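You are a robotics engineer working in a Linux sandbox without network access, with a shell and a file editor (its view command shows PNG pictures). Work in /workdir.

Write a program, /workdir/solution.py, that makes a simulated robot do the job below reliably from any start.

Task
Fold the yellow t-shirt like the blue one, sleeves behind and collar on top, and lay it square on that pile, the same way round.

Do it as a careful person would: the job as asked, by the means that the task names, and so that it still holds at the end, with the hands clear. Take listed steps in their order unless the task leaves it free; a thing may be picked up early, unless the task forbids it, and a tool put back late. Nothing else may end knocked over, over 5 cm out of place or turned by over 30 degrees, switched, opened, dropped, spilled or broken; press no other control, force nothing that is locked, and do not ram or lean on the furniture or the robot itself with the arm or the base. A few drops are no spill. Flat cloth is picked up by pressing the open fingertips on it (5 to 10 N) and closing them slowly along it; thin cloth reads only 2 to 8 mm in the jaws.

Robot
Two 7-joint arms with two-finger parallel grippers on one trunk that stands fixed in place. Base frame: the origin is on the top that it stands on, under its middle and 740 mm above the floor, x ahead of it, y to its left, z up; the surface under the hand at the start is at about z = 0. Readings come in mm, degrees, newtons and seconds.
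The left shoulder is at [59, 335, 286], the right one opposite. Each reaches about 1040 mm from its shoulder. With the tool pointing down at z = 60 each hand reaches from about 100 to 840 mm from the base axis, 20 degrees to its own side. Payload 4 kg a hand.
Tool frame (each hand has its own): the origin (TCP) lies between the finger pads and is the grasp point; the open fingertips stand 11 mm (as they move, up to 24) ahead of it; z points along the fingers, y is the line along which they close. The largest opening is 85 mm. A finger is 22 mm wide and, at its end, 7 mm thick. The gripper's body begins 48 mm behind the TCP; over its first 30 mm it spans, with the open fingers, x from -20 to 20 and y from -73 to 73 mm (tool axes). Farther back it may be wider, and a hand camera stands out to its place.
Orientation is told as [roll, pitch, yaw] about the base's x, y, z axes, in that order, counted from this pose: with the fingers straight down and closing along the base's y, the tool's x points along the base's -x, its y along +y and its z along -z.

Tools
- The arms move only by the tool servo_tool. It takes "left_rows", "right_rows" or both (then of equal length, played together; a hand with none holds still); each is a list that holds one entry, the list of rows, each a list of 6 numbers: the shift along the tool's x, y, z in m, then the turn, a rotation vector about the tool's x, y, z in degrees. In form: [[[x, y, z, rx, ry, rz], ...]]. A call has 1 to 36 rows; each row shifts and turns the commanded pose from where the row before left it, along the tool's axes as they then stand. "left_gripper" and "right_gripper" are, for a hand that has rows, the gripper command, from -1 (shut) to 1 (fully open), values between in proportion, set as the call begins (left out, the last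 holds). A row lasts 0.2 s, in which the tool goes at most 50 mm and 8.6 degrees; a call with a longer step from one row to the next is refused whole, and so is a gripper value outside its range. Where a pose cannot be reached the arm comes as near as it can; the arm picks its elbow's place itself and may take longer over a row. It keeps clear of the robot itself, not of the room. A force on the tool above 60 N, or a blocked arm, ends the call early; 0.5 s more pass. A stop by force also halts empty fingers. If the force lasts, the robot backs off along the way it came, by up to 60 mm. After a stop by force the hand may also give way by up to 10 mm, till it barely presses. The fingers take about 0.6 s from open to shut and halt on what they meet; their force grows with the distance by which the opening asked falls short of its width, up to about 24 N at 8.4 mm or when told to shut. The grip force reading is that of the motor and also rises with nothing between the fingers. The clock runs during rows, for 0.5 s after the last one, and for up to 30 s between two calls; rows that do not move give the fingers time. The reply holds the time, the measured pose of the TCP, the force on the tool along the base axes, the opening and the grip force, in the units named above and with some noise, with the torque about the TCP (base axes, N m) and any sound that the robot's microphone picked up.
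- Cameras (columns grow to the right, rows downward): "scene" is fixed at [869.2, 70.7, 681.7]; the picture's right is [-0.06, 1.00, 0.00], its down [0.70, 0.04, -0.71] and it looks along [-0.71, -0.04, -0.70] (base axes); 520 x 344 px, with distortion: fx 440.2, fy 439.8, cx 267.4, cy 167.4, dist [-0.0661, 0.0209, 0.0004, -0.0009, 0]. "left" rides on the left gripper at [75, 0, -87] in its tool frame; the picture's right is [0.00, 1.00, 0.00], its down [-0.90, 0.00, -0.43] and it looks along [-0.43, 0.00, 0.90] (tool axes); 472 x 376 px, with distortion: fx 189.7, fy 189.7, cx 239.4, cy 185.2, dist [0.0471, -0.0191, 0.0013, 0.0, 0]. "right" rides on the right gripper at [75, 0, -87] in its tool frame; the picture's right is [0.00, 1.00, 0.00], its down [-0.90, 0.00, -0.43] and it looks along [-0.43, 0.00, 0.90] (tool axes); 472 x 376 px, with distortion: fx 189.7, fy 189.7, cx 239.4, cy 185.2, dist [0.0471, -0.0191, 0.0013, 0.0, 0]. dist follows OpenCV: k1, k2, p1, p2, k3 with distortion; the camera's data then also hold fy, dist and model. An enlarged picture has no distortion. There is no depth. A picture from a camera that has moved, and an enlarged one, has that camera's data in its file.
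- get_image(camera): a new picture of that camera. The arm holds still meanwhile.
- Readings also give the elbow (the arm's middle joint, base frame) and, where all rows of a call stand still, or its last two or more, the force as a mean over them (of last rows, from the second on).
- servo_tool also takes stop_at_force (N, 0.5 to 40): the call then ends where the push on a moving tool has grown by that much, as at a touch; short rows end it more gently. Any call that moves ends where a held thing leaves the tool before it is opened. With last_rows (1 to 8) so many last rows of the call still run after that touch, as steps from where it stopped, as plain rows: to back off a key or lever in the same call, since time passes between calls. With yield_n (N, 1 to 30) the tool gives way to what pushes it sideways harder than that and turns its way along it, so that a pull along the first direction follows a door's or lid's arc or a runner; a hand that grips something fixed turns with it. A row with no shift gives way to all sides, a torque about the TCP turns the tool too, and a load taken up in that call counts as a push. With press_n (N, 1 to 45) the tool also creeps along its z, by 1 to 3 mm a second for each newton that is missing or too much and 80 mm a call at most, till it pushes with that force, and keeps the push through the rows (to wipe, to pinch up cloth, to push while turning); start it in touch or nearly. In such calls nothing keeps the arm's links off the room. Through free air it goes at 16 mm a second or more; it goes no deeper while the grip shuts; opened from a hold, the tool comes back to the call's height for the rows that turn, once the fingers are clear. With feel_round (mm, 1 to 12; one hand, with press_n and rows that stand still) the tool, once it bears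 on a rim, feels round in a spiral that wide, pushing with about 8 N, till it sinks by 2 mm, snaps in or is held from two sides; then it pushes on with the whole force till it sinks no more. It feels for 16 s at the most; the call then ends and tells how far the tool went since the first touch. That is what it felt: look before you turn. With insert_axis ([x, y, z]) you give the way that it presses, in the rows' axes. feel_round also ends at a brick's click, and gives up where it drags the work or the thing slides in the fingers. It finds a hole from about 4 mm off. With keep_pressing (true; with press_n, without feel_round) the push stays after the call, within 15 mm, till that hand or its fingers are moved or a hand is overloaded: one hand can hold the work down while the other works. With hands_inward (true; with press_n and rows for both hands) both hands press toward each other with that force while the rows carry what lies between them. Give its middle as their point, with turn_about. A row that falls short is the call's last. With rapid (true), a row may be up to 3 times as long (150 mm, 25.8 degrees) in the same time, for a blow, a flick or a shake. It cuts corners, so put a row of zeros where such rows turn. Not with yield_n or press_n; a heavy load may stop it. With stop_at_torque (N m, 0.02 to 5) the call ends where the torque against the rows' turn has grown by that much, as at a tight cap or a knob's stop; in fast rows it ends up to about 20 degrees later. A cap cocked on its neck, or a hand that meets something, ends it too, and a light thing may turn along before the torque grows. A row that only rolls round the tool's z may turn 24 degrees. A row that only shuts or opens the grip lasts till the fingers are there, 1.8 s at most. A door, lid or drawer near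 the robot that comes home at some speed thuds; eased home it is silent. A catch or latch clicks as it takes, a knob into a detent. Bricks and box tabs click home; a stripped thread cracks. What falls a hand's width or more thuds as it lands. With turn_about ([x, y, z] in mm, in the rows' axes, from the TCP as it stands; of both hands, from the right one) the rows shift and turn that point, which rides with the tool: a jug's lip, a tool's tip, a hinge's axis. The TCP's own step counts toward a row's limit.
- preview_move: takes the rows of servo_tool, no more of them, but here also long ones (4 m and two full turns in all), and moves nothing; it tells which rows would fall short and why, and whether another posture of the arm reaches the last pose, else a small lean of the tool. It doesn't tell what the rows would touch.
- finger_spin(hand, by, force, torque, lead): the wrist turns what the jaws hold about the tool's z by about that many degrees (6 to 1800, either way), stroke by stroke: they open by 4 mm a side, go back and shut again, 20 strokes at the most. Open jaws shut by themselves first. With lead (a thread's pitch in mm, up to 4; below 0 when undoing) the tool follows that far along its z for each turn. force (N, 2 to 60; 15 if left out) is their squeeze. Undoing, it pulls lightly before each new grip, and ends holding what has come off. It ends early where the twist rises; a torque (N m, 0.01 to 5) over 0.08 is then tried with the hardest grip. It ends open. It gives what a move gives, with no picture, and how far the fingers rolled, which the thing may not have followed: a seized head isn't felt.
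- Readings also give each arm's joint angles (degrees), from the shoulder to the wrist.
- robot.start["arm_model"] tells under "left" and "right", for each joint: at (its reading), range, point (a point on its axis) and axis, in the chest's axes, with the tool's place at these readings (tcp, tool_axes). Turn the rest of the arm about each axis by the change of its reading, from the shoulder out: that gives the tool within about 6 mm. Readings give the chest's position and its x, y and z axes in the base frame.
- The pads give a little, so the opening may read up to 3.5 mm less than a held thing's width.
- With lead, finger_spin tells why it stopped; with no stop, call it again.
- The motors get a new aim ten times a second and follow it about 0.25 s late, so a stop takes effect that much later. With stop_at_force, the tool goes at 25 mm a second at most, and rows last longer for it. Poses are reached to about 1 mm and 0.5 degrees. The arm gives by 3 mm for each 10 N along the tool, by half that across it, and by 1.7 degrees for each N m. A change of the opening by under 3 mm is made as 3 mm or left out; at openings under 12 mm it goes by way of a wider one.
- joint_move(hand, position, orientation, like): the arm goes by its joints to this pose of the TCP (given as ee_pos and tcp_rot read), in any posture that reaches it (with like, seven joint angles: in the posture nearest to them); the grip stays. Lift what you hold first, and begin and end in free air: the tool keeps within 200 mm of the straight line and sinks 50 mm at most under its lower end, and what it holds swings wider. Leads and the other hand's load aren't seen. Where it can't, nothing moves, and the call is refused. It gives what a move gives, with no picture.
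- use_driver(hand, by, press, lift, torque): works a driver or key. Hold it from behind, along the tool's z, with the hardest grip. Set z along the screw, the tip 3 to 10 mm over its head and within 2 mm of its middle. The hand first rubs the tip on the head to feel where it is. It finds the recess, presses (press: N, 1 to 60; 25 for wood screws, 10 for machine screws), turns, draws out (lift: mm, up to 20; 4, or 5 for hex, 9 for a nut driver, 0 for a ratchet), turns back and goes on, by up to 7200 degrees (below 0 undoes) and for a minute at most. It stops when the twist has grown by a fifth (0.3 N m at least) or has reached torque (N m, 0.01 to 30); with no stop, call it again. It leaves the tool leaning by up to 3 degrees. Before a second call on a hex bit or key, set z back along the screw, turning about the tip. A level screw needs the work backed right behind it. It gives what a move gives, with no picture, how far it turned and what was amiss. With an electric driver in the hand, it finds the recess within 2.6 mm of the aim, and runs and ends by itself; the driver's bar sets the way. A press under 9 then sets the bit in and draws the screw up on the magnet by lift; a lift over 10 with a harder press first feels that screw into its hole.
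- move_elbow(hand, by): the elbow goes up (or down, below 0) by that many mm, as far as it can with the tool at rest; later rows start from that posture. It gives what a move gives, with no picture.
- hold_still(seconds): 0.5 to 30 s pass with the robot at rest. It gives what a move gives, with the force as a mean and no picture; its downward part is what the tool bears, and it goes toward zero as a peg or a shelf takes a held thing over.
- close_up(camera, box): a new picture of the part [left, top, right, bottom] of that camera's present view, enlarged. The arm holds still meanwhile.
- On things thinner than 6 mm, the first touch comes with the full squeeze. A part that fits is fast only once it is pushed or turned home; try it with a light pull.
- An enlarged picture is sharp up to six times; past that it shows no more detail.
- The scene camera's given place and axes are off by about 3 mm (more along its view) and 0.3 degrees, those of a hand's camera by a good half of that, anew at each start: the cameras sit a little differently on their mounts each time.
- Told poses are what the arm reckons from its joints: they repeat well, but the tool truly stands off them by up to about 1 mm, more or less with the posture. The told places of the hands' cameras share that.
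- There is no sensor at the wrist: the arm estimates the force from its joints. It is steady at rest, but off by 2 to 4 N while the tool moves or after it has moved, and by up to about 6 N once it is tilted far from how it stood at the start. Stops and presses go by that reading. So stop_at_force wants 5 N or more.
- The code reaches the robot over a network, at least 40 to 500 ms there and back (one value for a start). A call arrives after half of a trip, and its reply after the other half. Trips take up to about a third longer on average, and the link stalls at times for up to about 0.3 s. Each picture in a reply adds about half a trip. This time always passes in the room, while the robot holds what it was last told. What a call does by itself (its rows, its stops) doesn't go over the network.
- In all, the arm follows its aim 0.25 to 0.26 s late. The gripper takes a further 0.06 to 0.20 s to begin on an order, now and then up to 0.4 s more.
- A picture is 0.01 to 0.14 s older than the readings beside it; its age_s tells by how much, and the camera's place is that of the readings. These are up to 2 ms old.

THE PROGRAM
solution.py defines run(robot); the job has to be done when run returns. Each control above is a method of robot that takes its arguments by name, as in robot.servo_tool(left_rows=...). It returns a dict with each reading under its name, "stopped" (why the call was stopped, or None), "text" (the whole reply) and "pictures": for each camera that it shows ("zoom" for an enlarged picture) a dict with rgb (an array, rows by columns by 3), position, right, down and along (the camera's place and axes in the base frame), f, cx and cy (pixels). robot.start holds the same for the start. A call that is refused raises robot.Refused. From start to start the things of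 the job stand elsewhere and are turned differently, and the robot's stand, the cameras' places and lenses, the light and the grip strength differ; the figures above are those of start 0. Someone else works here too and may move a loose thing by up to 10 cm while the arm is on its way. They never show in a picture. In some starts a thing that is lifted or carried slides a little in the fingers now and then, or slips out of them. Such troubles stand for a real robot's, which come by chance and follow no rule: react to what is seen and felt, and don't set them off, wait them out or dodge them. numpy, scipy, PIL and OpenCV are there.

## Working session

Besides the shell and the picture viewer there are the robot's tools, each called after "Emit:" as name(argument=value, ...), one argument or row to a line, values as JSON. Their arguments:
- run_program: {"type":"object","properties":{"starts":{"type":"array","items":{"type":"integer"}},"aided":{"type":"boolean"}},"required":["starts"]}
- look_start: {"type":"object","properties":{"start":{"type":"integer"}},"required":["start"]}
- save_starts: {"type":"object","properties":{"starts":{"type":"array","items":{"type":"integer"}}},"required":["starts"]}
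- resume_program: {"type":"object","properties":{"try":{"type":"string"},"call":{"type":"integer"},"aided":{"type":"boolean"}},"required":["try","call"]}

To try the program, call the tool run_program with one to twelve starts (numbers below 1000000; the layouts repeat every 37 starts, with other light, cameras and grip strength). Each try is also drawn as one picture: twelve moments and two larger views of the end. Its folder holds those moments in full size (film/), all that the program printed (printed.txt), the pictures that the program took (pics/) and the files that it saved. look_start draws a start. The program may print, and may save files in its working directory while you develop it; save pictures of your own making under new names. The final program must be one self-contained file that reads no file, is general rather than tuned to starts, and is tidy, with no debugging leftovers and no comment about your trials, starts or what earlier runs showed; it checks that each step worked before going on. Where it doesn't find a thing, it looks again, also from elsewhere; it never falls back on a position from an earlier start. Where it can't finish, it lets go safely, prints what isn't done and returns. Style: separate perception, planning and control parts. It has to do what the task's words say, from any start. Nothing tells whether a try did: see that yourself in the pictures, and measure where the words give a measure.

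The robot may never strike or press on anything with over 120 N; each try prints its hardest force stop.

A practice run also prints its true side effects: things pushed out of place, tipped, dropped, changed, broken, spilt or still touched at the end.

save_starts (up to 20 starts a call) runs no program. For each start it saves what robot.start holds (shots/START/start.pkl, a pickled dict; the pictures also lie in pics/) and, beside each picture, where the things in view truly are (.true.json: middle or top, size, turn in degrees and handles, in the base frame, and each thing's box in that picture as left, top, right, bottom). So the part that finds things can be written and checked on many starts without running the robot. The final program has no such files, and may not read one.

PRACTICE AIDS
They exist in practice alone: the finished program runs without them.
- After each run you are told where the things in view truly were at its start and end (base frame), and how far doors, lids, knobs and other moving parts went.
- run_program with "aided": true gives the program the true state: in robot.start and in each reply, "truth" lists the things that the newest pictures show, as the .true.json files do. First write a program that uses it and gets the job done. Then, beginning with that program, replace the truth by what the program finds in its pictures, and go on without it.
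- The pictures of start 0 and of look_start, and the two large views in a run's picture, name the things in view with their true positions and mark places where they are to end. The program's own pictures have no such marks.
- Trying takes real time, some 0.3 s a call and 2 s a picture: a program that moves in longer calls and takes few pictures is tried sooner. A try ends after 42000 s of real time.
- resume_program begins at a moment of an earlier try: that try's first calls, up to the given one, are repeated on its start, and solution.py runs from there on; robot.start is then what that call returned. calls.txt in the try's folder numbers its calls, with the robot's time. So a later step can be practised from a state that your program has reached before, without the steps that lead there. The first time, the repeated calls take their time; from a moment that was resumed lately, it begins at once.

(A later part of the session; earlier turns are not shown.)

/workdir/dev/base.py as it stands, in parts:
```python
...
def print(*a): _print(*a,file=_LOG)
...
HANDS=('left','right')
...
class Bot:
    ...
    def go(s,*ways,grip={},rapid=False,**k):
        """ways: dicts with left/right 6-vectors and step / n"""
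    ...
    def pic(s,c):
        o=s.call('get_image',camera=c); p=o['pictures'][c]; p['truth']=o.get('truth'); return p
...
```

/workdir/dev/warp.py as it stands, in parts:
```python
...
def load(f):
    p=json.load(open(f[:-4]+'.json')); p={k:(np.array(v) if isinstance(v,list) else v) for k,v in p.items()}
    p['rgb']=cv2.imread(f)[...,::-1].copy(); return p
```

View /workdir/tmp/m.jpg

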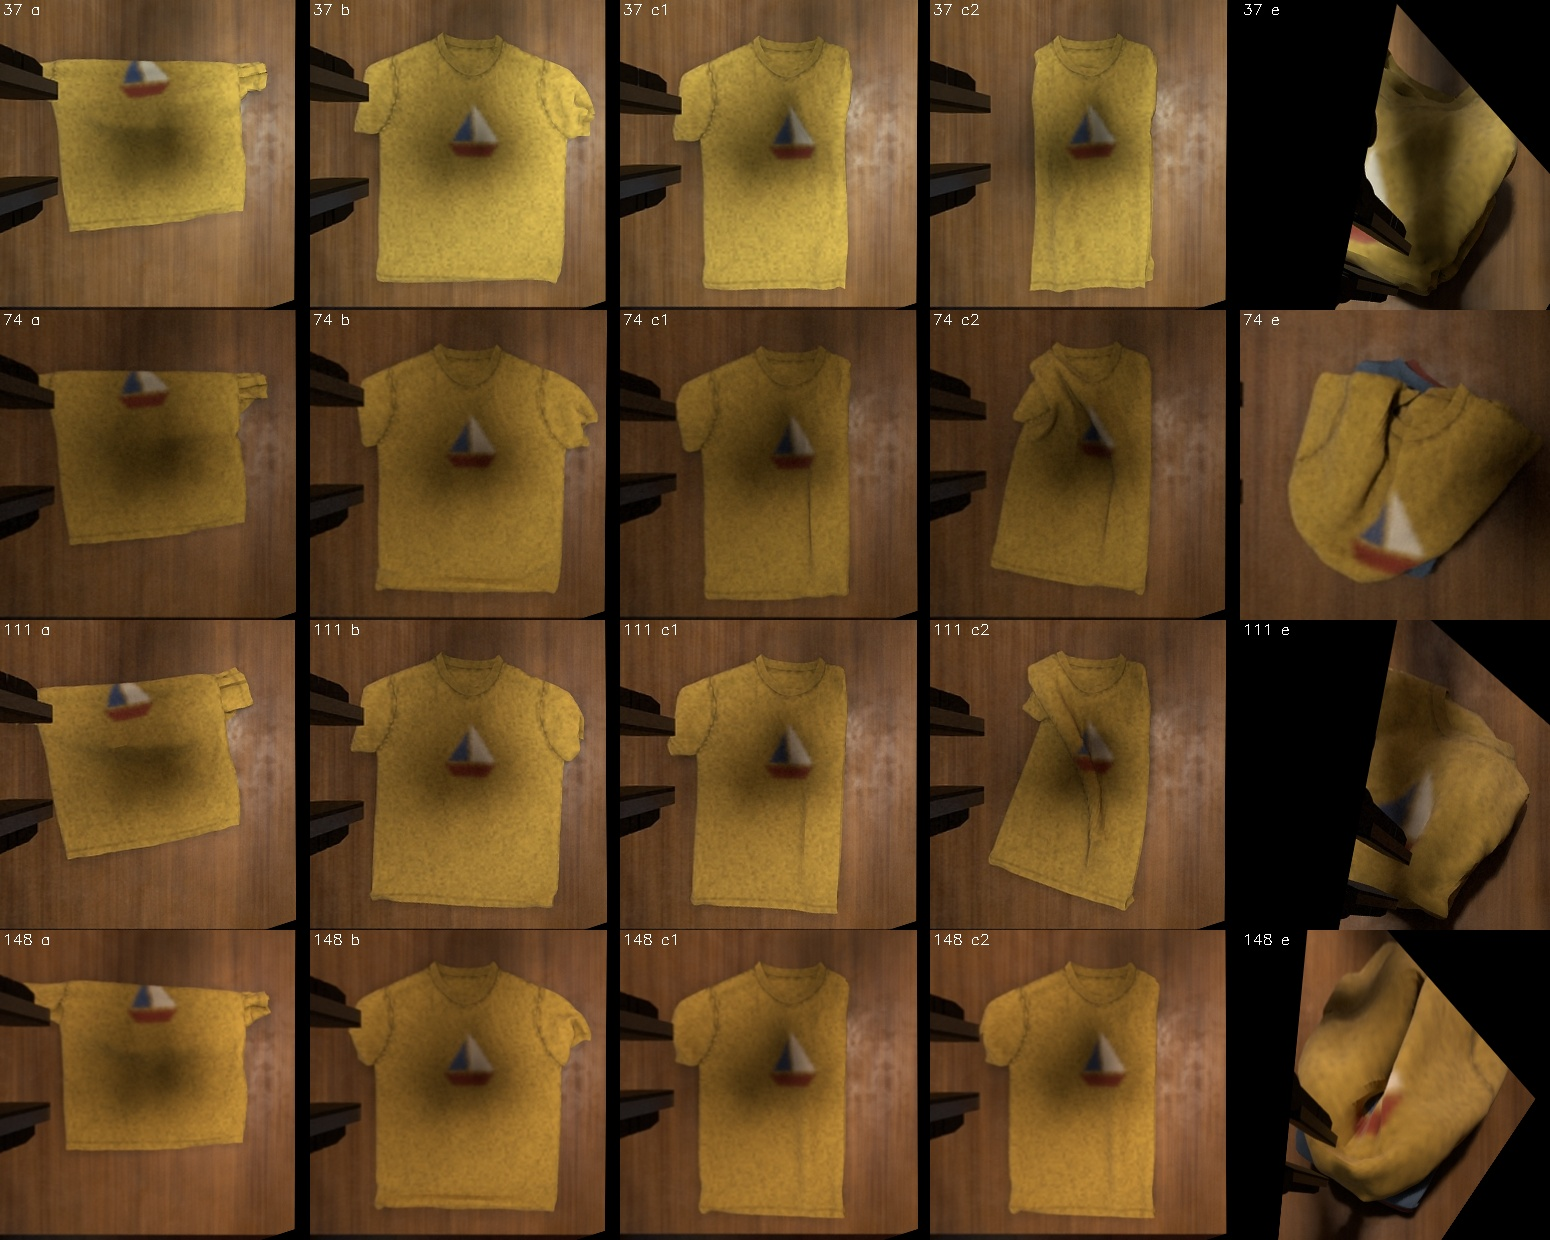

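```bash
cd /workdir; python3 -c "
import pickle,json,numpy as np,glob
s=pickle.load(open('shots/0/start.pkl','rb'))
for h in ('left','right'):
  m=s['arm_model'][h]
  print(h,{k:v for k,v in m.items() if k!='joints'} if isinstance(m,dict) else '')
  for j in (m['joints'] if isinstance(m,dict) else m): print('  ',j)
print([k for k in s])
for n in range(37):
  T={}
  for f in glob.glob(f'shots/{n}/pics/*.true.json'):
    for t in json.load(open(f))['things']: T[t['name']]=t
  s=pickle.load(open(f'shots/{n}/start.pkl','rb'))
  y=T.get('yellow t-shirt'); b=T.get('folded blue t-shirt')
  print(n,y and y['centre'][:2],b and (b['centre'][:2],(b['yaw']+90)%360),[k for k in T if 't-shirt' not in k],s['chest position'],np.round(s['left_ee_pos']).tolist(),np.round(s['right_ee_pos']).tolist())
"
```

```text
left {'at': [-15.97, 26.36, -43.27, 88.35, 18.52, 72.67, 150.13], 'range': [[-175.0, 175.0], [-126.0, 126.0], [-175.0, 175.0], [2.0, 145.0], [-175.0, 175.0], [-117.0, 117.0], [-175.0, 175.0]], 'point': [[60.0, 330.0, -128.3], [58.5, 335.2, 0.0], [146.6, 367.0, 188.5], [233.9, 387.2, 379.0], [404.0, 282.5, 318.9], [491.6, 231.9, 287.4], [491.4, 231.5, 120.0]], 'axis': [[0.0, 0.0, -1.0], [-0.2751, 0.9614, 0.0], [0.4269, 0.1222, 0.896], [0.3901, 0.869, -0.3044], [0.8278, -0.4758, -0.2974], [0.498, 0.8672, -0.0012], [-0.0002, -0.0013, -1.0]], 'slides': [False, False, False, False, False, False, False], 'tcp': [491.4, 231.3, -22.1], 'tool_axes': [[-1.0, -0.0001, 0.0002], [-0.0001, 1.0, -0.0013], [-0.0002, -0.0013, -1.0]]}Traceback (most recent call last):
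  File "<string>", line 7, in <module>
    for j in (m['joints'] if isinstance(m,dict) else m): print('  ',j)
              ~^^^^^^^^^^
KeyError: 'joints'
```

```bash
cd /workdir; python3 -c "
import pickle,json,numpy as np,glob
s=pickle.load(open('shots/0/start.pkl','rb'))
print(s['arm_model']['right'])
print([k for k in s])
for n in range(37):
  T={}
  for f in glob.glob(f'shots/{n}/pics/*.true.json'):
    for t in json.load(open(f))['things']: T[t['name']]=t
  s=pickle.load(open(f'shots/{n}/start.pkl','rb'))
  y=T.get('yellow t-shirt'); b=T.get('folded blue t-shirt')
  print(n,y and y['centre'][:2],b and (b['centre'][:2],(b['yaw']+90)%360),[k for k in T if 't-shirt' not in k],s['chest position'],np.round(s['left_ee_pos']).astype(int).tolist(),np.round(s['right_ee_pos']).astype(int).tolist(),np.round(s['left_joint angles']).astype(int).tolist())
"
```

```text
{'at': [-3.04, 19.94, -41.4, 84.52, 13.22, 80.48, 141.14], 'range': [[-175.0, 175.0], [-126.0, 126.0], [-175.0, 175.0], [2.0, 145.0], [-175.0, 175.0], [-117.0, 117.0], [-175.0, 175.0]], 'point': [[60.0, -330.0, -128.3], [59.7, -335.4, 0.0], [131.0, -345.5, 197.8], [199.0, -344.4, 397.0], [355.4, -210.5, 364.1], [436.7, -144.8, 346.6], [436.7, -144.7, 179.1]], 'axis': [[0.0, 0.0, 1.0], [0.0531, 0.9986, 0.0], [-0.3406, 0.0181, -0.94], [-0.581, 0.782, 0.2256], [-0.7684, -0.6184, 0.1649], [-0.627, 0.779, 0.0], [-0.0003, -0.0003, 1.0]], 'slides': [False, False, False, False, False, False, False], 'tcp': [436.7, -144.6, 37.1], 'tool_axes': [[-1.0, 0.0006, -0.0003], [0.0006, 1.0, 0.0003], [0.0003, 0.0003, -1.0]]}
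['stopped', 'text', 'clock', 'left_ee_pos', 'left_tcp_rot', 'left_ft_force', 'left_moment', 'left_width', 'left_grasp_force', 'left_joint angles', 'left_elbow', 'right_ee_pos', 'right_tcp_rot', 'right_ft_force', 'right_moment', 'right_width', 'right_grasp_force', 'right_joint angles', 'right_elbow', 'chest position', 'chest axes', 'pictures', 'arm_model']
0 [473.0, 36.0] ([540.0, 350.0], 154.0) [] [0.1, -0.0, 285.8] [492, 231, 264] [437, -145, 323] [-16, 26, -43, 88, 18, 73, 150]
1 [290.0, -111.0] ([532.0, 50.0], 121.0) [] [-0.1, 0.3, 285.8] [460, 0, 368] [409, -624, 271] [38, 29, -3, 56, 1, 94, 140]
2 [257.0, -110.0] None [] [0.1, -0.1, 285.8] [455, -66, 372] [373, -504, 314] [48, 36, 7, 43, -4, 100, 137]
3 [360.0, 15.0] ([313.0, 337.0], 154.0) [] [0.0, 0.0, 285.7] [409, 209, 344] [427, -170, 364] [-36, 27, -84, 89, 27, 88, 132]
4 [124.0, 154.0] None [] [0.1, 0.2, 285.7] [457, 551, 304] [374, 44, 288] [-5, 22, 36, 83, -13, 79, -139]
5 [272.0, -130.0] ([521.0, 77.0], 104.0) [] [-0.1, 0.2, 285.7] [456, -58, 372] [470, -538, 297] [44, 36, 0, 45, 0, 100, 136]
6 [334.0, -18.0] ([354.0, 398.0], 183.0) [] [-0.0, -0.0, 285.8] [430, 165, 321] [480, -254, 302] [-1, 16, -34, 88, 9, 79, 147]
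7 [288.0, -134.0] ([518.0, 11.0], 144.0) [] [0.0, -0.1, 285.9] [452, -81, 349] [444, -607, 273] [47, 37, 3, 46, -2, 97, 135]
8 [321.0, -125.0] ([318.0, 286.0], 175.0) [] [-0.2, 0.2, 285.9] [456, 62, 372] [483, -347, 271] [24, 24, -16, 65, 6, 92, 141]
9 [445.0, -13.0] ([409.0, 364.0], 175.0) [] [-0.1, 0.1, 285.9] [522, 298, 272] [356, -121, 365] [-27, 31, -51, 83, 24, 77, 155]
10 [262.0, -13.0] ([639.0, 234.0], 135.0) [] [0.1, 0.2, 285.6] [536, 88, 296] [521, -441, 313] [12, 35, -29, 64, 16, 85, 142]
11 [315.0, 33.0] ([276.0, 425.0], 176.0) [] [0.0, 0.1, 285.6] [423, 182, 282] [428, -169, 334] [-8, 17, -40, 95, 12, 72, 146]
12 [341.0, -167.0] ([591.0, 104.0], 159.0) [] [0.2, 0.0, 285.8] [456, -60, 372] [414, -454, 323] [44, 36, 0, 44, 0, 100, 136]
13 [227.0, 52.0] ([591.0, 277.0], 135.0) [] [-0.1, 0.1, 285.9] [438, 137, 324] [418, -194, 348] [0, 20, -39, 84, 13, 81, 141]
14 [80.0, -134.0] ([372.0, -454.0], 74.0) [] [0.0, -0.1, 286.0] [456, -60, 372] [360, -470, 367] [45, 36, 2, 44, -1, 100, 136]
15 [300.0, -208.0] ([498.0, 50.0], 132.0) [] [-0.1, 0.0, 285.8] [455, -66, 372] [402, -447, 337] [45, 36, 0, 43, 0, 100, 135]
16 [199.0, -140.0] ([551.0, 191.0], 123.0) [] [-0.3, 0.1, 285.5] [460, 17, 372] [416, -350, 337] [31, 28, -14, 58, 7, 94, 137]
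17 [376.0, -13.0] ([409.0, 347.0], 163.0) [] [-0.0, -0.1, 285.9] [449, 98, 321] [410, -209, 369] [12, 22, -29, 79, 11, 82, 140]
18 [383.0, -88.0] ([369.0, 241.0], 149.0) [] [-0.0, -0.0, 285.7] [368, 79, 360] [453, -300, 274] [26, 12, -17, 83, 4, 85, 137]
19 [245.0, -158.0] ([482.0, 48.0], 164.0) [] [-0.0, 0.1, 285.6] [456, -57, 372] [409, -632, 309] [44, 36, 0, 45, 0, 100, 136]
20 [397.0, -216.0] ([470.0, 228.0], 171.0) [] [0.1, -0.1, 285.8] [543, -24, 282] [452, -601, 295] [32, 43, -12, 48, 8, 90, 140]
21 [335.0, -112.0] ([439.0, 199.0], 173.0) [] [0.0, -0.1, 285.9] [459, -25, 372] [484, -495, 289] [44, 32, 6, 51, -3, 97, 140]
22 [313.0, 6.0] ([310.0, 394.0], 180.0) [] [0.0, -0.0, 285.8] [364, 92, 346] [499, -308, 283] [24, 11, -17, 87, 3, 82, 139]
23 [438.0, -13.0] ([456.0, 332.0], 198.0) [] [0.0, 0.1, 285.8] [441, 130, 286] [403, -224, 368] [5, 21, -32, 88, 12, 74, 142]
24 [365.0, -44.0] ([343.0, 339.0], 207.0) [] [0.0, -0.1, 285.6] [432, 158, 263] [486, -242, 324] [-7, 22, -45, 94, 16, 70, 139]
25 [317.0, 75.0] ([404.0, 447.0], 200.0) [] [-0.2, 0.2, 285.8] [431, 161, 344] [486, -244, 323] [-9, 19, -47, 83, 14, 84, 142]
26 [285.0, -43.0] None [] [-0.2, -0.1, 285.9] [460, 16, 372] [391, -377, 326] [37, 28, -2, 58, 1, 94, 141]
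27 [394.0, -89.0] ([431.0, 387.0], 188.0) [] [0.1, 0.0, 285.8] [432, 158, 348] [461, -288, 347] [2, 16, -30, 82, 8, 84, 148]
28 [307.0, 14.0] ([277.0, 368.0], 182.0) [] [0.0, 0.1, 285.7] [407, 214, 365] [424, -181, 334] [-35, 20, -75, 86, 20, 88, 140]
29 [448.0, -27.0] ([409.0, 255.0], 198.0) [] [-0.1, -0.1, 285.8] [446, 116, 276] [524, -356, 282] [2, 25, -41, 87, 16, 74, 136]
30 [408.0, -5.0] ([405.0, 338.0], 167.0) [] [-0.0, -0.2, 285.7] [447, 106, 264] [398, -232, 361] [9, 24, -31, 88, 13, 72, 138]
31 [358.0, -167.0] ([534.0, 82.0], 124.0) [] [-0.0, 0.1, 285.8] [458, -34, 372] [410, -432, 365] [42, 33, -1, 49, 0, 98, 138]
32 [300.0, -19.0] ([632.0, 125.0], 135.0) [] [-0.0, 0.1, 285.9] [541, 56, 287] [461, -289, 354] [17, 38, -27, 61, 16, 85, 140]
33 [287.0, 17.0] ([355.0, 361.0], 182.0) [] [0.0, -0.0, 285.7] [469, 275, 343] [443, -124, 314] [-36, 27, -68, 82, 25, 87, 148]
34 [291.0, 41.0] ([308.0, 367.0], 170.0) [] [-0.0, -0.1, 285.7] [431, 160, 350] [438, -139, 268] [-10, 19, -49, 82, 14, 85, 142]
35 [187.0, -191.0] ([384.0, 24.0], 114.0) [] [0.0, -0.1, 285.8] [456, -60, 372] [422, -464, 358] [44, 36, 0, 44, 0, 100, 136]
36 [356.0, -37.0] ([314.0, 361.0], 197.0) [] [0.1, 0.1, 285.8] [438, 140, 279] [418, -192, 354] [4, 20, -31, 90, 11, 72, 143]
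```

```bash
cd /workdir; cat > dev/s1.py <<'EOF'
def run(robot):
    b=Bot(robot); P=[]
    def shot():
        print('J',*[(b.last[h+'_joint angles'],b.last[h+'_elbow']) for h in HANDS])
        for h in HANDS: P.append(b.pic(h))
    b.go(dict(left=[300,230,560,0,20,0],right=[300,-230,560,0,20,0],turn=24,step=140),rapid=True); shot()
    b.go(dict(left=[130,620,520,90,0,10],right=[130,-620,520,-90,0,-10],turn=24,step=140),rapid=True); shot()
    pickle.dump(P,open('P.pkl','wb'))
EOF
cat dev/base.py dev/s1.py > solution.py
```

```text
(no output)
```

Emit:
run_program(
  starts=[481,482,483,484,485,486,487,488,489,490,491,492],
  aided=true,
)

```text
start 481: the program ran to its end; ended at 6 s after 6 calls; force stops 0; side effects: none; picture: runs/010_start481/film.png
truly, at the start (base frame, mm): yellow t-shirt middle [473.0, 36.0, 31.0], its own corners (two of the hem, then the upper outer ends) [[505.0, 40.0, 2.0], [478.0, 53.0, 1.0], [419.0, 128.0, 1.0], [476.0, -69.0, 2.0]], the middle of its top edge [427.0, 11.0, 2.0], 21% lying open; folded blue t-shirt middle [540.0, 350.0, 31.0], turned 64.0 degrees; folded red t-shirt middle [536.0, 356.0, 10.0], turned 61.0 degrees
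truly, at the end (base frame, mm): yellow t-shirt middle [473.0, 36.0, 31.0], its own corners (two of the hem, then the upper outer ends) [[505.0, 40.0, 2.0], [478.0, 53.0, 1.0], [419.0, 128.0, 1.0], [476.0, -69.0, 2.0]], the middle of its top edge [427.0, 11.0, 2.0], 21% lying open

start 482: the program ran to its end; ended at 8 s after 6 calls; force stops 0; side effects: none; picture: runs/010_start482/film.png
truly, at the start (base frame, mm): yellow t-shirt middle [290.0, -111.0, 31.0], its own corners (two of the hem, then the upper outer ends) [[322.0, -117.0, 2.0], [300.0, -96.0, 1.0], [271.0, -6.0, 1.0], [258.0, -211.0, 2.0]], the middle of its top edge [239.0, -119.0, 2.0], 21% lying open; folded blue t-shirt middle [532.0, 50.0, 31.0], turned 31.0 degrees; folded red t-shirt middle [535.0, 63.0, 10.0], turned 29.0 degrees
truly, at the end (base frame, mm): yellow t-shirt middle [290.0, -111.0, 31.0], its own corners (two of the hem, then the upper outer ends) [[322.0, -117.0, 2.0], [300.0, -96.0, 1.0], [271.0, -6.0, 1.0], [258.0, -211.0, 2.0]], the middle of its top edge [239.0, -119.0, 2.0], 21% lying open

start 483: the program ran to its end; ended at 8 s after 6 calls; force stops 0; side effects: none; picture: runs/010_start483/film.png
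truly, at the start (base frame, mm): yellow t-shirt middle [257.0, -110.0, 31.0], its own corners (two of the hem, then the upper outer ends) [[281.0, -89.0, 2.0], [252.0, -93.0, 1.0], [162.0, -61.0, 1.0], [316.0, -197.0, 2.0]], the middle of its top edge [231.0, -155.0, 2.0], 21% lying open
truly, at the end (base frame, mm): yellow t-shirt middle [257.0, -110.0, 31.0], its own corners (two of the hem, then the upper outer ends) [[281.0, -89.0, 2.0], [252.0, -93.0, 1.0], [162.0, -61.0, 1.0], [316.0, -197.0, 2.0]], the middle of its top edge [231.0, -155.0, 2.0], 21% lying open

start 484: the program ran to its end; ended at 7 s after 6 calls; force stops 0; side effects: none; picture: runs/010_start484/film.png
truly, at the start (base frame, mm): yellow t-shirt middle [360.0, 15.0, 31.0], its own corners (two of the hem, then the upper outer ends) [[392.0, 18.0, 2.0], [366.0, 32.0, 1.0], [312.0, 110.0, 1.0], [357.0, -89.0, 2.0]], the middle of its top edge [313.0, -7.0, 2.0], 21% lying open; folded blue t-shirt middle [313.0, 337.0, 31.0], turned 64.0 degrees; folded red t-shirt middle [309.0, 344.0, 10.0], turned 61.0 degrees
truly, at the end (base frame, mm): yellow t-shirt middle [360.0, 15.0, 31.0], its own corners (two of the hem, then the upper outer ends) [[392.0, 18.0, 2.0], [366.0, 32.0, 1.0], [312.0, 110.0, 1.0], [357.0, -89.0, 2.0]], the middle of its top edge [313.0, -7.0, 2.0], 21% lying open

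start 485: the program ran to its end; ended at 8 s after 6 calls; force stops 0; side effects: none; picture: runs/010_start485/film.png
truly, at the start (base frame, mm): yellow t-shirt middle [124.0, 154.0, 31.0], its own corners (two of the hem, then the upper outer ends) [[147.0, 176.0, 2.0], [118.0, 170.0, 1.0], [27.0, 196.0, 1.0], [189.0, 71.0, 2.0]], the middle of its top edge [102.0, 107.0, 2.0], 21% lying open
truly, at the end (base frame, mm): yellow t-shirt middle [124.0, 154.0, 31.0], its own corners (two of the hem, then the upper outer ends) [[147.0, 176.0, 2.0], [118.0, 170.0, 1.0], [27.0, 196.0, 1.0], [189.0, 71.0, 2.0]], the middle of its top edge [102.0, 107.0, 2.0], 21% lying open

start 486: the program ran to its end; ended at 7 s after 6 calls; force stops 0; side effects: none; picture: runs/010_start486/film.png
truly, at the start (base frame, mm): yellow t-shirt middle [272.0, -130.0, 31.0], its own corners (two of the hem, then the upper outer ends) [[302.0, -141.0, 2.0], [284.0, -117.0, 1.0], [270.0, -23.0, 1.0], [223.0, -222.0, 2.0]], the middle of its top edge [219.0, -129.0, 2.0], 21% lying open; folded blue t-shirt middle [521.0, 77.0, 31.0], turned 14.0 degrees; folded red t-shirt middle [525.0, 84.0, 10.0], turned 12.0 degrees
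truly, at the end (base frame, mm): yellow t-shirt middle [272.0, -130.0, 31.0], its own corners (two of the hem, then the upper outer ends) [[302.0, -141.0, 2.0], [284.0, -117.0, 1.0], [270.0, -23.0, 1.0], [223.0, -222.0, 2.0]], the middle of its top edge [219.0, -129.0, 2.0], 21% lying open

start 487: the program ran to its end; ended at 8 s after 6 calls; force stops 0; side effects: none; picture: runs/010_start487/film.png
truly, at the start (base frame, mm): yellow t-shirt middle [334.0, -18.0, 31.0], its own corners (two of the hem, then the upper outer ends) [[362.0, -2.0, 2.0], [332.0, -1.0, 1.0], [250.0, 47.0, 1.0], [376.0, -114.0, 2.0]], the middle of its top edge [301.0, -59.0, 2.0], 21% lying open; folded blue t-shirt middle [354.0, 398.0, 31.0], turned 93.0 degrees; folded red t-shirt middle [342.0, 404.0, 10.0], turned 90.0 degrees
truly, at the end (base frame, mm): yellow t-shirt middle [334.0, -18.0, 31.0], its own corners (two of the hem, then the upper outer ends) [[362.0, -2.0, 2.0], [332.0, -1.0, 1.0], [250.0, 47.0, 1.0], [376.0, -114.0, 2.0]], the middle of its top edge [301.0, -59.0, 2.0], 21% lying open

start 488: the program ran to its end; ended at 7 s after 6 calls; force stops 0; side effects: none; picture: runs/010_start488/film.png
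truly, at the start (base frame, mm): yellow t-shirt middle [288.0, -134.0, 31.0], its own corners (two of the hem, then the upper outer ends) [[309.0, -159.0, 2.0], [305.0, -129.0, 1.0], [336.0, -40.0, 1.0], [201.0, -194.0, 2.0]], the middle of its top edge [242.0, -109.0, 2.0], 21% lying open; folded blue t-shirt middle [518.0, 11.0, 31.0], turned 54.0 degrees; folded red t-shirt middle [509.0, 21.0, 10.0], turned 51.0 degrees
truly, at the end (base frame, mm): yellow t-shirt middle [288.0, -134.0, 31.0], its own corners (two of the hem, then the upper outer ends) [[309.0, -159.0, 2.0], [305.0, -129.0, 1.0], [336.0, -40.0, 1.0], [201.0, -194.0, 2.0]], the middle of its top edge [242.0, -109.0, 2.0], 21% lying open

start 489: the program ran to its end; ended at 7 s after 6 calls; force stops 0; side effects: none; picture: runs/010_start489/film.png
truly, at the start (base frame, mm): yellow t-shirt middle [321.0, -125.0, 31.0], its own corners (two of the hem, then the upper outer ends) [[349.0, -110.0, 2.0], [320.0, -108.0, 1.0], [239.0, -58.0, 1.0], [360.0, -223.0, 2.0]], the middle of its top edge [287.0, -165.0, 2.0], 21% lying open; folded blue t-shirt middle [318.0, 286.0, 31.0], turned 85.0 degrees; folded red t-shirt middle [308.0, 299.0, 10.0], turned 83.0 degrees
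truly, at the end (base frame, mm): yellow t-shirt middle [321.0, -125.0, 31.0], its own corners (two of the hem, then the upper outer ends) [[349.0, -110.0, 2.0], [320.0, -108.0, 1.0], [239.0, -58.0, 1.0], [360.0, -223.0, 2.0]], the middle of its top edge [287.0, -165.0, 2.0], 21% lying open

start 490: the program ran to its end; ended at 8 s after 6 calls; force stops 0; side effects: none; picture: runs/010_start490/film.png
truly, at the start (base frame, mm): yellow t-shirt middle [445.0, -13.0, 31.0], its own corners (two of the hem, then the upper outer ends) [[476.0, -3.0, 2.0], [447.0, 5.0, 1.0], [379.0, 71.0, 1.0], [464.0, -116.0, 2.0]], the middle of its top edge [403.0, -44.0, 2.0], 21% lying open; folded blue t-shirt middle [409.0, 364.0, 31.0], turned 85.0 degrees; folded red t-shirt middle [399.0, 377.0, 10.0], turned 82.0 degrees
truly, at the end (base frame, mm): yellow t-shirt middle [445.0, -13.0, 31.0], its own corners (two of the hem, then the upper outer ends) [[476.0, -3.0, 2.0], [447.0, 5.0, 1.0], [379.0, 71.0, 1.0], [464.0, -116.0, 2.0]], the middle of its top edge [403.0, -44.0, 2.0], 21% lying open

start 491: the program ran to its end; ended at 7 s after 6 calls; force stops 0; side effects: none; picture: runs/010_start491/film.png
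truly, at the start (base frame, mm): yellow t-shirt middle [262.0, -13.0, 31.0], its own corners (two of the hem, then the upper outer ends) [[293.0, -24.0, 2.0], [274.0, 0.0, 1.0], [258.0, 93.0, 1.0], [216.0, -107.0, 2.0]], the middle of its top edge [210.0, -13.0, 2.0], 21% lying open; folded blue t-shirt middle [639.0, 234.0, 31.0], turned 45.0 degrees
truly, at the end (base frame, mm): yellow t-shirt middle [262.0, -13.0, 31.0], its own corners (two of the hem, then the upper outer ends) [[293.0, -24.0, 2.0], [274.0, 0.0, 1.0], [258.0, 93.0, 1.0], [216.0, -107.0, 2.0]], the middle of its top edge [210.0, -13.0, 2.0], 21% lying open

start 492: the program ran to its end; ended at 7 s after 6 calls; force stops 0; side effects: none; picture: runs/010_start492/film.png
truly, at the start (base frame, mm): yellow t-shirt middle [315.0, 33.0, 31.0], its own corners (two of the hem, then the upper outer ends) [[347.0, 36.0, 2.0], [321.0, 50.0, 1.0], [267.0, 128.0, 1.0], [312.0, -71.0, 2.0]], the middle of its top edge [268.0, 11.0, 2.0], 21% lying open; folded blue t-shirt middle [276.0, 425.0, 31.0], turned 86.0 degrees; folded red t-shirt middle [266.0, 438.0, 10.0], turned 83.0 degrees
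truly, at the end (base frame, mm): yellow t-shirt middle [315.0, 33.0, 31.0], its own corners (two of the hem, then the upper outer ends) [[347.0, 36.0, 2.0], [321.0, 50.0, 1.0], [267.0, 128.0, 1.0], [312.0, -71.0, 2.0]], the middle of its top edge [268.0, 11.0, 2.0], 21% lying open
```

Emit:
run_program(
  starts=[493,494,495,496,497,498,499,500,501,502,503,504],
  aided=true,
)

```text
start 493: the program ran to its end; ended at 10 s after 6 calls; force stops 0; side effects: none; picture: runs/011_start493/film.png
truly, at the start (base frame, mm): yellow t-shirt middle [341.0, -167.0, 31.0], its own corners (two of the hem, then the upper outer ends) [[367.0, -185.0, 2.0], [356.0, -157.0, 1.0], [364.0, -63.0, 1.0], [272.0, -246.0, 2.0]], the middle of its top edge [290.0, -154.0, 2.0], 21% lying open; folded blue t-shirt middle [591.0, 104.0, 31.0], turned 69.0 degrees; folded red t-shirt middle [585.0, 116.0, 10.0], turned 66.0 degrees
truly, at the end (base frame, mm): yellow t-shirt middle [341.0, -167.0, 31.0], its own corners (two of the hem, then the upper outer ends) [[367.0, -185.0, 2.0], [356.0, -157.0, 1.0], [364.0, -63.0, 1.0], [272.0, -246.0, 2.0]], the middle of its top edge [290.0, -154.0, 2.0], 21% lying open

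start 494: the program ran to its end; ended at 6 s after 6 calls; force stops 0; side effects: none; picture: runs/011_start494/film.png
truly, at the start (base frame, mm): yellow t-shirt middle [227.0, 52.0, 31.0], its own corners (two of the hem, then the upper outer ends) [[257.0, 40.0, 2.0], [239.0, 64.0, 1.0], [227.0, 158.0, 1.0], [177.0, -40.0, 2.0]], the middle of its top edge [175.0, 54.0, 2.0], 21% lying open; folded blue t-shirt middle [591.0, 277.0, 31.0], turned 45.0 degrees; folded red t-shirt middle [590.0, 291.0, 10.0], turned 42.0 degrees
truly, at the end (base frame, mm): yellow t-shirt middle [227.0, 52.0, 31.0], its own corners (two of the hem, then the upper outer ends) [[257.0, 40.0, 2.0], [239.0, 64.0, 1.0], [227.0, 158.0, 1.0], [177.0, -40.0, 2.0]], the middle of its top edge [175.0, 54.0, 2.0], 21% lying open

start 495: the program ran to its end; ended at 8 s after 6 calls; force stops 0; side effects: none; picture: runs/011_start495/film.png
truly, at the start (base frame, mm): yellow t-shirt middle [80.0, -134.0, 31.0], its own corners (two of the hem, then the upper outer ends) [[61.0, -160.0, 2.0], [89.0, -149.0, 1.0], [183.0, -162.0, 1.0], [5.0, -61.0, 2.0]], the middle of its top edge [96.0, -84.0, 2.0], 21% lying open; folded blue t-shirt middle [372.0, -454.0, 31.0], turned -16.0 degrees; folded red t-shirt middle [384.0, -449.0, 10.0], turned -18.0 degrees
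truly, at the end (base frame, mm): yellow t-shirt middle [80.0, -134.0, 31.0], its own corners (two of the hem, then the upper outer ends) [[61.0, -160.0, 2.0], [89.0, -149.0, 1.0], [183.0, -162.0, 1.0], [5.0, -61.0, 2.0]], the middle of its top edge [96.0, -84.0, 2.0], 21% lying open

start 496: the program ran to its end; ended at 9 s after 6 calls; force stops 0; side effects: none; picture: runs/011_start496/film.png
truly, at the start (base frame, mm): yellow t-shirt middle [300.0, -208.0, 31.0], its own corners (two of the hem, then the upper outer ends) [[319.0, -233.0, 2.0], [317.0, -203.0, 1.0], [354.0, -116.0, 1.0], [210.0, -262.0, 2.0]], the middle of its top edge [256.0, -180.0, 2.0], 21% lying open; folded blue t-shirt middle [498.0, 50.0, 31.0], turned 42.0 degrees; folded red t-shirt middle [499.0, 65.0, 10.0], turned 40.0 degrees
truly, at the end (base frame, mm): yellow t-shirt middle [300.0, -208.0, 31.0], its own corners (two of the hem, then the upper outer ends) [[319.0, -233.0, 2.0], [317.0, -203.0, 1.0], [354.0, -116.0, 1.0], [210.0, -262.0, 2.0]], the middle of its top edge [256.0, -180.0, 2.0], 21% lying open

start 497: the program ran to its end; ended at 7 s after 6 calls; force stops 0; side effects: none; picture: runs/011_start497/film.png
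truly, at the start (base frame, mm): yellow t-shirt middle [199.0, -140.0, 31.0], its own corners (two of the hem, then the upper outer ends) [[219.0, -166.0, 2.0], [216.0, -136.0, 1.0], [254.0, -49.0, 1.0], [109.0, -193.0, 2.0]], the middle of its top edge [155.0, -112.0, 2.0], 21% lying open; folded blue t-shirt middle [551.0, 191.0, 31.0], turned 33.0 degrees; folded red t-shirt middle [555.0, 206.0, 10.0], turned 30.0 degrees
truly, at the end (base frame, mm): yellow t-shirt middle [199.0, -140.0, 31.0], its own corners (two of the hem, then the upper outer ends) [[219.0, -166.0, 2.0], [216.0, -136.0, 1.0], [254.0, -49.0, 1.0], [109.0, -193.0, 2.0]], the middle of its top edge [155.0, -112.0, 2.0], 21% lying open

start 498: the program ran to its end; ended at 5 s after 6 calls; force stops 0; side effects: none; picture: runs/011_start498/film.png
truly, at the start (base frame, mm): yellow t-shirt middle [376.0, -13.0, 31.0], its own corners (two of the hem, then the upper outer ends) [[401.0, 8.0, 2.0], [371.0, 4.0, 1.0], [282.0, 37.0, 1.0], [434.0, -100.0, 2.0]], the middle of its top edge [350.0, -58.0, 2.0], 21% lying open; folded blue t-shirt middle [409.0, 347.0, 31.0], turned 73.0 degrees; folded red t-shirt middle [402.0, 357.0, 10.0], turned 70.0 degrees
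truly, at the end (base frame, mm): yellow t-shirt middle [376.0, -13.0, 31.0], its own corners (two of the hem, then the upper outer ends) [[401.0, 8.0, 2.0], [371.0, 4.0, 1.0], [282.0, 37.0, 1.0], [434.0, -100.0, 2.0]], the middle of its top edge [350.0, -58.0, 2.0], 21% lying open

start 499: the program ran to its end; ended at 7 s after 6 calls; force stops 0; side effects: none; picture: runs/011_start499/film.png
truly, at the start (base frame, mm): yellow t-shirt middle [383.0, -88.0, 31.0], its own corners (two of the hem, then the upper outer ends) [[414.0, -79.0, 2.0], [385.0, -71.0, 1.0], [316.0, -6.0, 1.0], [402.0, -192.0, 2.0]], the middle of its top edge [342.0, -120.0, 2.0], 20% lying open; folded blue t-shirt middle [369.0, 241.0, 31.0], turned 59.0 degrees; folded red t-shirt middle [366.0, 249.0, 10.0], turned 56.0 degrees
truly, at the end (base frame, mm): yellow t-shirt middle [383.0, -88.0, 31.0], its own corners (two of the hem, then the upper outer ends) [[414.0, -79.0, 2.0], [385.0, -71.0, 1.0], [316.0, -6.0, 1.0], [402.0, -192.0, 2.0]], the middle of its top edge [342.0, -120.0, 2.0], 20% lying open

start 500: the program ran to its end; ended at 6 s after 6 calls; force stops 0; side effects: none; picture: runs/011_start500/film.png
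truly, at the start (base frame, mm): yellow t-shirt middle [245.0, -158.0, 31.0], its own corners (two of the hem, then the upper outer ends) [[275.0, -169.0, 2.0], [257.0, -145.0, 1.0], [242.0, -52.0, 1.0], [197.0, -251.0, 2.0]], the middle of its top edge [192.0, -157.0, 2.0], 21% lying open; folded blue t-shirt middle [482.0, 48.0, 31.0], turned 74.0 degrees; folded red t-shirt middle [477.0, 61.0, 10.0], turned 72.0 degrees
truly, at the end (base frame, mm): yellow t-shirt middle [245.0, -158.0, 31.0], its own corners (two of the hem, then the upper outer ends) [[275.0, -169.0, 2.0], [257.0, -145.0, 1.0], [242.0, -52.0, 1.0], [197.0, -251.0, 2.0]], the middle of its top edge [192.0, -157.0, 2.0], 21% lying open

start 501: the program ran to its end; ended at 6 s after 6 calls; force stops 0; side effects: none; picture: runs/011_start501/film.png
truly, at the start (base frame, mm): yellow t-shirt middle [397.0, -216.0, 31.0], its own corners (two of the hem, then the upper outer ends) [[426.0, -203.0, 2.0], [396.0, -198.0, 1.0], [320.0, -142.0, 1.0], [428.0, -316.0, 2.0]], the middle of its top edge [359.0, -252.0, 2.0], 21% lying open; folded blue t-shirt middle [470.0, 228.0, 31.0], turned 81.0 degrees; folded red t-shirt middle [461.0, 243.0, 10.0], turned 79.0 degrees
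truly, at the end (base frame, mm): yellow t-shirt middle [397.0, -216.0, 31.0], its own corners (two of the hem, then the upper outer ends) [[426.0, -203.0, 2.0], [396.0, -198.0, 1.0], [320.0, -142.0, 1.0], [428.0, -316.0, 2.0]], the middle of its top edge [359.0, -252.0, 2.0], 21% lying open

start 502: the program ran to its end; ended at 6 s after 6 calls; force stops 0; side effects: none; picture: runs/011_start502/film.png
truly, at the start (base frame, mm): yellow t-shirt middle [335.0, -112.0, 31.0], its own corners (two of the hem, then the upper outer ends) [[361.0, -92.0, 2.0], [331.0, -95.0, 1.0], [243.0, -58.0, 1.0], [390.0, -202.0, 2.0]], the middle of its top edge [308.0, -156.0, 2.0], 21% lying open; folded blue t-shirt middle [439.0, 199.0, 31.0], turned 83.0 degrees; folded red t-shirt middle [430.0, 215.0, 10.0], turned 80.0 degrees
truly, at the end (base frame, mm): yellow t-shirt middle [335.0, -112.0, 31.0], its own corners (two of the hem, then the upper outer ends) [[361.0, -92.0, 2.0], [331.0, -95.0, 1.0], [243.0, -58.0, 1.0], [390.0, -202.0, 2.0]], the middle of its top edge [308.0, -156.0, 2.0], 21% lying open

start 503: the program ran to its end; ended at 9 s after 6 calls; force stops 0; side effects: none; picture: runs/011_start503/film.png
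truly, at the start (base frame, mm): yellow t-shirt middle [313.0, 6.0, 31.0], its own corners (two of the hem, then the upper outer ends) [[346.0, 7.0, 2.0], [320.0, 22.0, 1.0], [271.0, 104.0, 1.0], [304.0, -98.0, 2.0]], the middle of its top edge [265.0, -13.0, 2.0], 21% lying open; folded blue t-shirt middle [310.0, 394.0, 31.0], turned 90.0 degrees; folded red t-shirt middle [300.0, 403.0, 10.0], turned 87.0 degrees
truly, at the end (base frame, mm): yellow t-shirt middle [313.0, 6.0, 31.0], its own corners (two of the hem, then the upper outer ends) [[346.0, 7.0, 2.0], [320.0, 22.0, 1.0], [271.0, 104.0, 1.0], [304.0, -98.0, 2.0]], the middle of its top edge [265.0, -13.0, 2.0], 21% lying open

start 504: the program ran to its end; ended at 7 s after 6 calls; force stops 0; side effects: none; picture: runs/011_start504/film.png
truly, at the start (base frame, mm): yellow t-shirt middle [438.0, -13.0, 31.0], its own corners (two of the hem, then the upper outer ends) [[468.0, -1.0, 2.0], [438.0, 4.0, 1.0], [364.0, 64.0, 1.0], [465.0, -114.0, 2.0]], the middle of its top edge [399.0, -48.0, 2.0], 21% lying open; folded blue t-shirt middle [456.0, 332.0, 31.0], turned 108.0 degrees; folded red t-shirt middle [442.0, 332.0, 10.0], turned 105.0 degrees
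truly, at the end (base frame, mm): yellow t-shirt middle [438.0, -13.0, 31.0], its own corners (two of the hem, then the upper outer ends) [[468.0, -1.0, 2.0], [438.0, 4.0, 1.0], [364.0, 64.0, 1.0], [465.0, -114.0, 2.0]], the middle of its top edge [399.0, -48.0, 2.0], 21% lying open
```

Emit:
run_program(
  starts=[505,506,507,508,509,510,511,512,513,515,516,517],
  aided=true,
)

```text
start 505: the program ran to its end; ended at 7 s after 6 calls; force stops 0; side effects: none; picture: runs/012_start505/film.png
truly, at the start (base frame, mm): yellow t-shirt middle [365.0, -44.0, 31.0], its own corners (two of the hem, then the upper outer ends) [[397.0, -40.0, 2.0], [370.0, -27.0, 1.0], [312.0, 48.0, 1.0], [368.0, -149.0, 2.0]], the middle of its top edge [319.0, -69.0, 2.0], 21% lying open; folded blue t-shirt middle [343.0, 339.0, 31.0], turned 117.0 degrees; folded red t-shirt middle [330.0, 344.0, 10.0], turned 114.0 degrees
truly, at the end (base frame, mm): yellow t-shirt middle [365.0, -44.0, 31.0], its own corners (two of the hem, then the upper outer ends) [[397.0, -40.0, 2.0], [370.0, -27.0, 1.0], [312.0, 48.0, 1.0], [368.0, -149.0, 2.0]], the middle of its top edge [319.0, -69.0, 2.0], 21% lying open

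start 506: the program ran to its end; ended at 6 s after 6 calls; force stops 0; side effects: none; picture: runs/012_start506/film.png
truly, at the start (base frame, mm): yellow t-shirt middle [317.0, 75.0, 31.0], its own corners (two of the hem, then the upper outer ends) [[346.0, 88.0, 2.0], [317.0, 93.0, 1.0], [241.0, 150.0, 1.0], [347.0, -25.0, 2.0]], the middle of its top edge [279.0, 39.0, 2.0], 21% lying open
truly, at the end (base frame, mm): yellow t-shirt middle [317.0, 75.0, 31.0], its own corners (two of the hem, then the upper outer ends) [[346.0, 88.0, 2.0], [317.0, 93.0, 1.0], [241.0, 150.0, 1.0], [347.0, -25.0, 2.0]], the middle of its top edge [279.0, 39.0, 2.0], 21% lying open

start 507: the program ran to its end; ended at 7 s after 6 calls; force stops 0; side effects: none; picture: runs/012_start507/film.png
truly, at the start (base frame, mm): yellow t-shirt middle [285.0, -43.0, 31.0], its own corners (two of the hem, then the upper outer ends) [[310.0, -22.0, 2.0], [280.0, -26.0, 1.0], [191.0, 8.0, 1.0], [342.0, -131.0, 2.0]], the middle of its top edge [259.0, -88.0, 2.0], 21% lying open; folded blue t-shirt middle [346.0, 322.0, 31.0], turned 96.0 degrees; folded red t-shirt middle [332.0, 326.0, 10.0], turned 93.0 degrees
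truly, at the end (base frame, mm): yellow t-shirt middle [285.0, -43.0, 31.0], its own corners (two of the hem, then the upper outer ends) [[310.0, -22.0, 2.0], [280.0, -26.0, 1.0], [191.0, 8.0, 1.0], [342.0, -131.0, 2.0]], the middle of its top edge [259.0, -88.0, 2.0], 21% lying open

start 508: the program ran to its end; ended at 6 s after 6 calls; force stops 0; side effects: none; picture: runs/012_start508/film.png
truly, at the start (base frame, mm): yellow t-shirt middle [394.0, -89.0, 31.0], its own corners (two of the hem, then the upper outer ends) [[426.0, -84.0, 2.0], [398.0, -72.0, 1.0], [339.0, 2.0, 1.0], [398.0, -194.0, 2.0]], the middle of its top edge [348.0, -115.0, 2.0], 21% lying open; folded blue t-shirt middle [431.0, 387.0, 31.0], turned 98.0 degrees; folded red t-shirt middle [418.0, 389.0, 10.0], turned 95.0 degrees
truly, at the end (base frame, mm): yellow t-shirt middle [394.0, -89.0, 31.0], its own corners (two of the hem, then the upper outer ends) [[426.0, -84.0, 2.0], [398.0, -72.0, 1.0], [339.0, 2.0, 1.0], [398.0, -194.0, 2.0]], the middle of its top edge [348.0, -115.0, 2.0], 21% lying open

start 509: the program ran to its end; ended at 6 s after 6 calls; force stops 0; side effects: none; picture: runs/012_start509/film.png
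truly, at the start (base frame, mm): yellow t-shirt middle [307.0, 14.0, 31.0], its own corners (two of the hem, then the upper outer ends) [[337.0, 27.0, 2.0], [307.0, 32.0, 1.0], [232.0, 90.0, 1.0], [336.0, -87.0, 2.0]], the middle of its top edge [268.0, -21.0, 2.0], 20% lying open; folded blue t-shirt middle [277.0, 368.0, 31.0], turned 91.0 degrees; folded red t-shirt middle [266.0, 376.0, 10.0], turned 89.0 degrees
truly, at the end (base frame, mm): yellow t-shirt middle [307.0, 14.0, 31.0], its own corners (two of the hem, then the upper outer ends) [[337.0, 27.0, 2.0], [307.0, 32.0, 1.0], [232.0, 90.0, 1.0], [336.0, -87.0, 2.0]], the middle of its top edge [268.0, -21.0, 2.0], 20% lying open

start 510: the program ran to its end; ended at 6 s after 6 calls; force stops 0; side effects: none; picture: runs/012_start510/film.png
truly, at the start (base frame, mm): yellow t-shirt middle [448.0, -27.0, 31.0], its own corners (two of the hem, then the upper outer ends) [[478.0, -15.0, 2.0], [448.0, -10.0, 1.0], [374.0, 50.0, 1.0], [475.0, -128.0, 2.0]], the middle of its top edge [409.0, -62.0, 2.0], 21% lying open; folded blue t-shirt middle [409.0, 255.0, 31.0], turned 108.0 degrees; folded red t-shirt middle [396.0, 255.0, 10.0], turned 106.0 degrees
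truly, at the end (base frame, mm): yellow t-shirt middle [448.0, -27.0, 31.0], its own corners (two of the hem, then the upper outer ends) [[478.0, -15.0, 2.0], [448.0, -10.0, 1.0], [374.0, 50.0, 1.0], [475.0, -128.0, 2.0]], the middle of its top edge [409.0, -62.0, 2.0], 21% lying open

start 511: the program ran to its end; ended at 9 s after 6 calls; force stops 0; side effects: none; picture: runs/012_start511/film.png
truly, at the start (base frame, mm): yellow t-shirt middle [408.0, -5.0, 31.0], its own corners (two of the hem, then the upper outer ends) [[439.0, 4.0, 2.0], [410.0, 12.0, 1.0], [342.0, 77.0, 1.0], [427.0, -109.0, 2.0]], the middle of its top edge [366.0, -37.0, 2.0], 21% lying open; folded blue t-shirt middle [405.0, 338.0, 31.0], turned 77.0 degrees; folded red t-shirt middle [398.0, 350.0, 10.0], turned 75.0 degrees
truly, at the end (base frame, mm): yellow t-shirt middle [408.0, -5.0, 31.0], its own corners (two of the hem, then the upper outer ends) [[439.0, 4.0, 2.0], [410.0, 12.0, 1.0], [342.0, 77.0, 1.0], [427.0, -109.0, 2.0]], the middle of its top edge [366.0, -37.0, 2.0], 21% lying open

start 512: the program ran to its end; ended at 9 s after 6 calls; force stops 0; side effects: none; picture: runs/012_start512/film.png
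truly, at the start (base frame, mm): yellow t-shirt middle [358.0, -167.0, 31.0], its own corners (two of the hem, then the upper outer ends) [[388.0, -178.0, 2.0], [370.0, -154.0, 1.0], [357.0, -60.0, 1.0], [309.0, -259.0, 2.0]], the middle of its top edge [306.0, -165.0, 2.0], 21% lying open; folded blue t-shirt middle [534.0, 82.0, 31.0], turned 34.0 degrees; folded red t-shirt middle [537.0, 97.0, 10.0], turned 31.0 degrees
truly, at the end (base frame, mm): yellow t-shirt middle [358.0, -167.0, 31.0], its own corners (two of the hem, then the upper outer ends) [[388.0, -178.0, 2.0], [370.0, -154.0, 1.0], [357.0, -60.0, 1.0], [309.0, -259.0, 2.0]], the middle of its top edge [306.0, -165.0, 2.0], 21% lying open

start 513: the program ran to its end; ended at 7 s after 6 calls; force stops 0; side effects: none; picture: runs/012_start513/film.png
truly, at the start (base frame, mm): yellow t-shirt middle [300.0, -19.0, 31.0], its own corners (two of the hem, then the upper outer ends) [[331.0, -28.0, 2.0], [311.0, -6.0, 1.0], [291.0, 87.0, 1.0], [257.0, -115.0, 2.0]], the middle of its top edge [248.0, -21.0, 2.0], 21% lying open; folded blue t-shirt middle [632.0, 125.0, 31.0], turned 45.0 degrees; folded red t-shirt middle [631.0, 139.0, 10.0], turned 42.0 degrees
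truly, at the end (base frame, mm): yellow t-shirt middle [300.0, -19.0, 31.0], its own corners (two of the hem, then the upper outer ends) [[331.0, -28.0, 2.0], [311.0, -6.0, 1.0], [291.0, 87.0, 1.0], [257.0, -115.0, 2.0]], the middle of its top edge [248.0, -21.0, 2.0], 21% lying open

start 515: the program ran to its end; ended at 7 s after 6 calls; force stops 0; side effects: none; picture: runs/012_start515/film.png
truly, at the start (base frame, mm): yellow t-shirt middle [291.0, 42.0, 31.0], its own corners (two of the hem, then the upper outer ends) [[323.0, 45.0, 2.0], [296.0, 58.0, 1.0], [241.0, 136.0, 1.0], [290.0, -63.0, 2.0]], the middle of its top edge [244.0, 19.0, 2.0], 21% lying open; folded blue t-shirt middle [307.0, 367.0, 31.0], turned 80.0 degrees; folded red t-shirt middle [299.0, 381.0, 10.0], turned 77.0 degrees
truly, at the end (base frame, mm): yellow t-shirt middle [291.0, 42.0, 31.0], its own corners (two of the hem, then the upper outer ends) [[323.0, 45.0, 2.0], [296.0, 58.0, 1.0], [241.0, 136.0, 1.0], [290.0, -63.0, 2.0]], the middle of its top edge [244.0, 19.0, 2.0], 21% lying open

start 516: the program ran to its end; ended at 9 s after 6 calls; force stops 0; side effects: none; picture: runs/012_start516/film.png
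truly, at the start (base frame, mm): yellow t-shirt middle [187.0, -191.0, 31.0], its own corners (two of the hem, then the upper outer ends) [[215.0, -208.0, 2.0], [202.0, -181.0, 1.0], [205.0, -86.0, 1.0], [123.0, -274.0, 2.0]], the middle of its top edge [136.0, -181.0, 2.0], 21% lying open; folded blue t-shirt middle [384.0, 24.0, 31.0], turned 24.0 degrees; folded red t-shirt middle [386.0, 33.0, 10.0], turned 21.0 degrees
truly, at the end (base frame, mm): yellow t-shirt middle [187.0, -191.0, 31.0], its own corners (two of the hem, then the upper outer ends) [[215.0, -208.0, 2.0], [202.0, -181.0, 1.0], [205.0, -86.0, 1.0], [123.0, -274.0, 2.0]], the middle of its top edge [136.0, -181.0, 2.0], 21% lying open

start 517: the program ran to its end; ended at 6 s after 6 calls; force stops 0; side effects: none; picture: runs/012_start517/film.png
truly, at the start (base frame, mm): yellow t-shirt middle [356.0, -37.0, 31.0], its own corners (two of the hem, then the upper outer ends) [[388.0, -35.0, 2.0], [362.0, -20.0, 1.0], [310.0, 59.0, 1.0], [351.0, -142.0, 2.0]], the middle of its top edge [308.0, -58.0, 2.0], 21% lying open; folded blue t-shirt middle [314.0, 361.0, 31.0], turned 107.0 degrees; folded red t-shirt middle [301.0, 361.0, 10.0], turned 104.0 degrees
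truly, at the end (base frame, mm): yellow t-shirt middle [356.0, -37.0, 31.0], its own corners (two of the hem, then the upper outer ends) [[388.0, -35.0, 2.0], [362.0, -20.0, 1.0], [310.0, 59.0, 1.0], [351.0, -142.0, 2.0]], the middle of its top edge [308.0, -58.0, 2.0], 21% lying open
```

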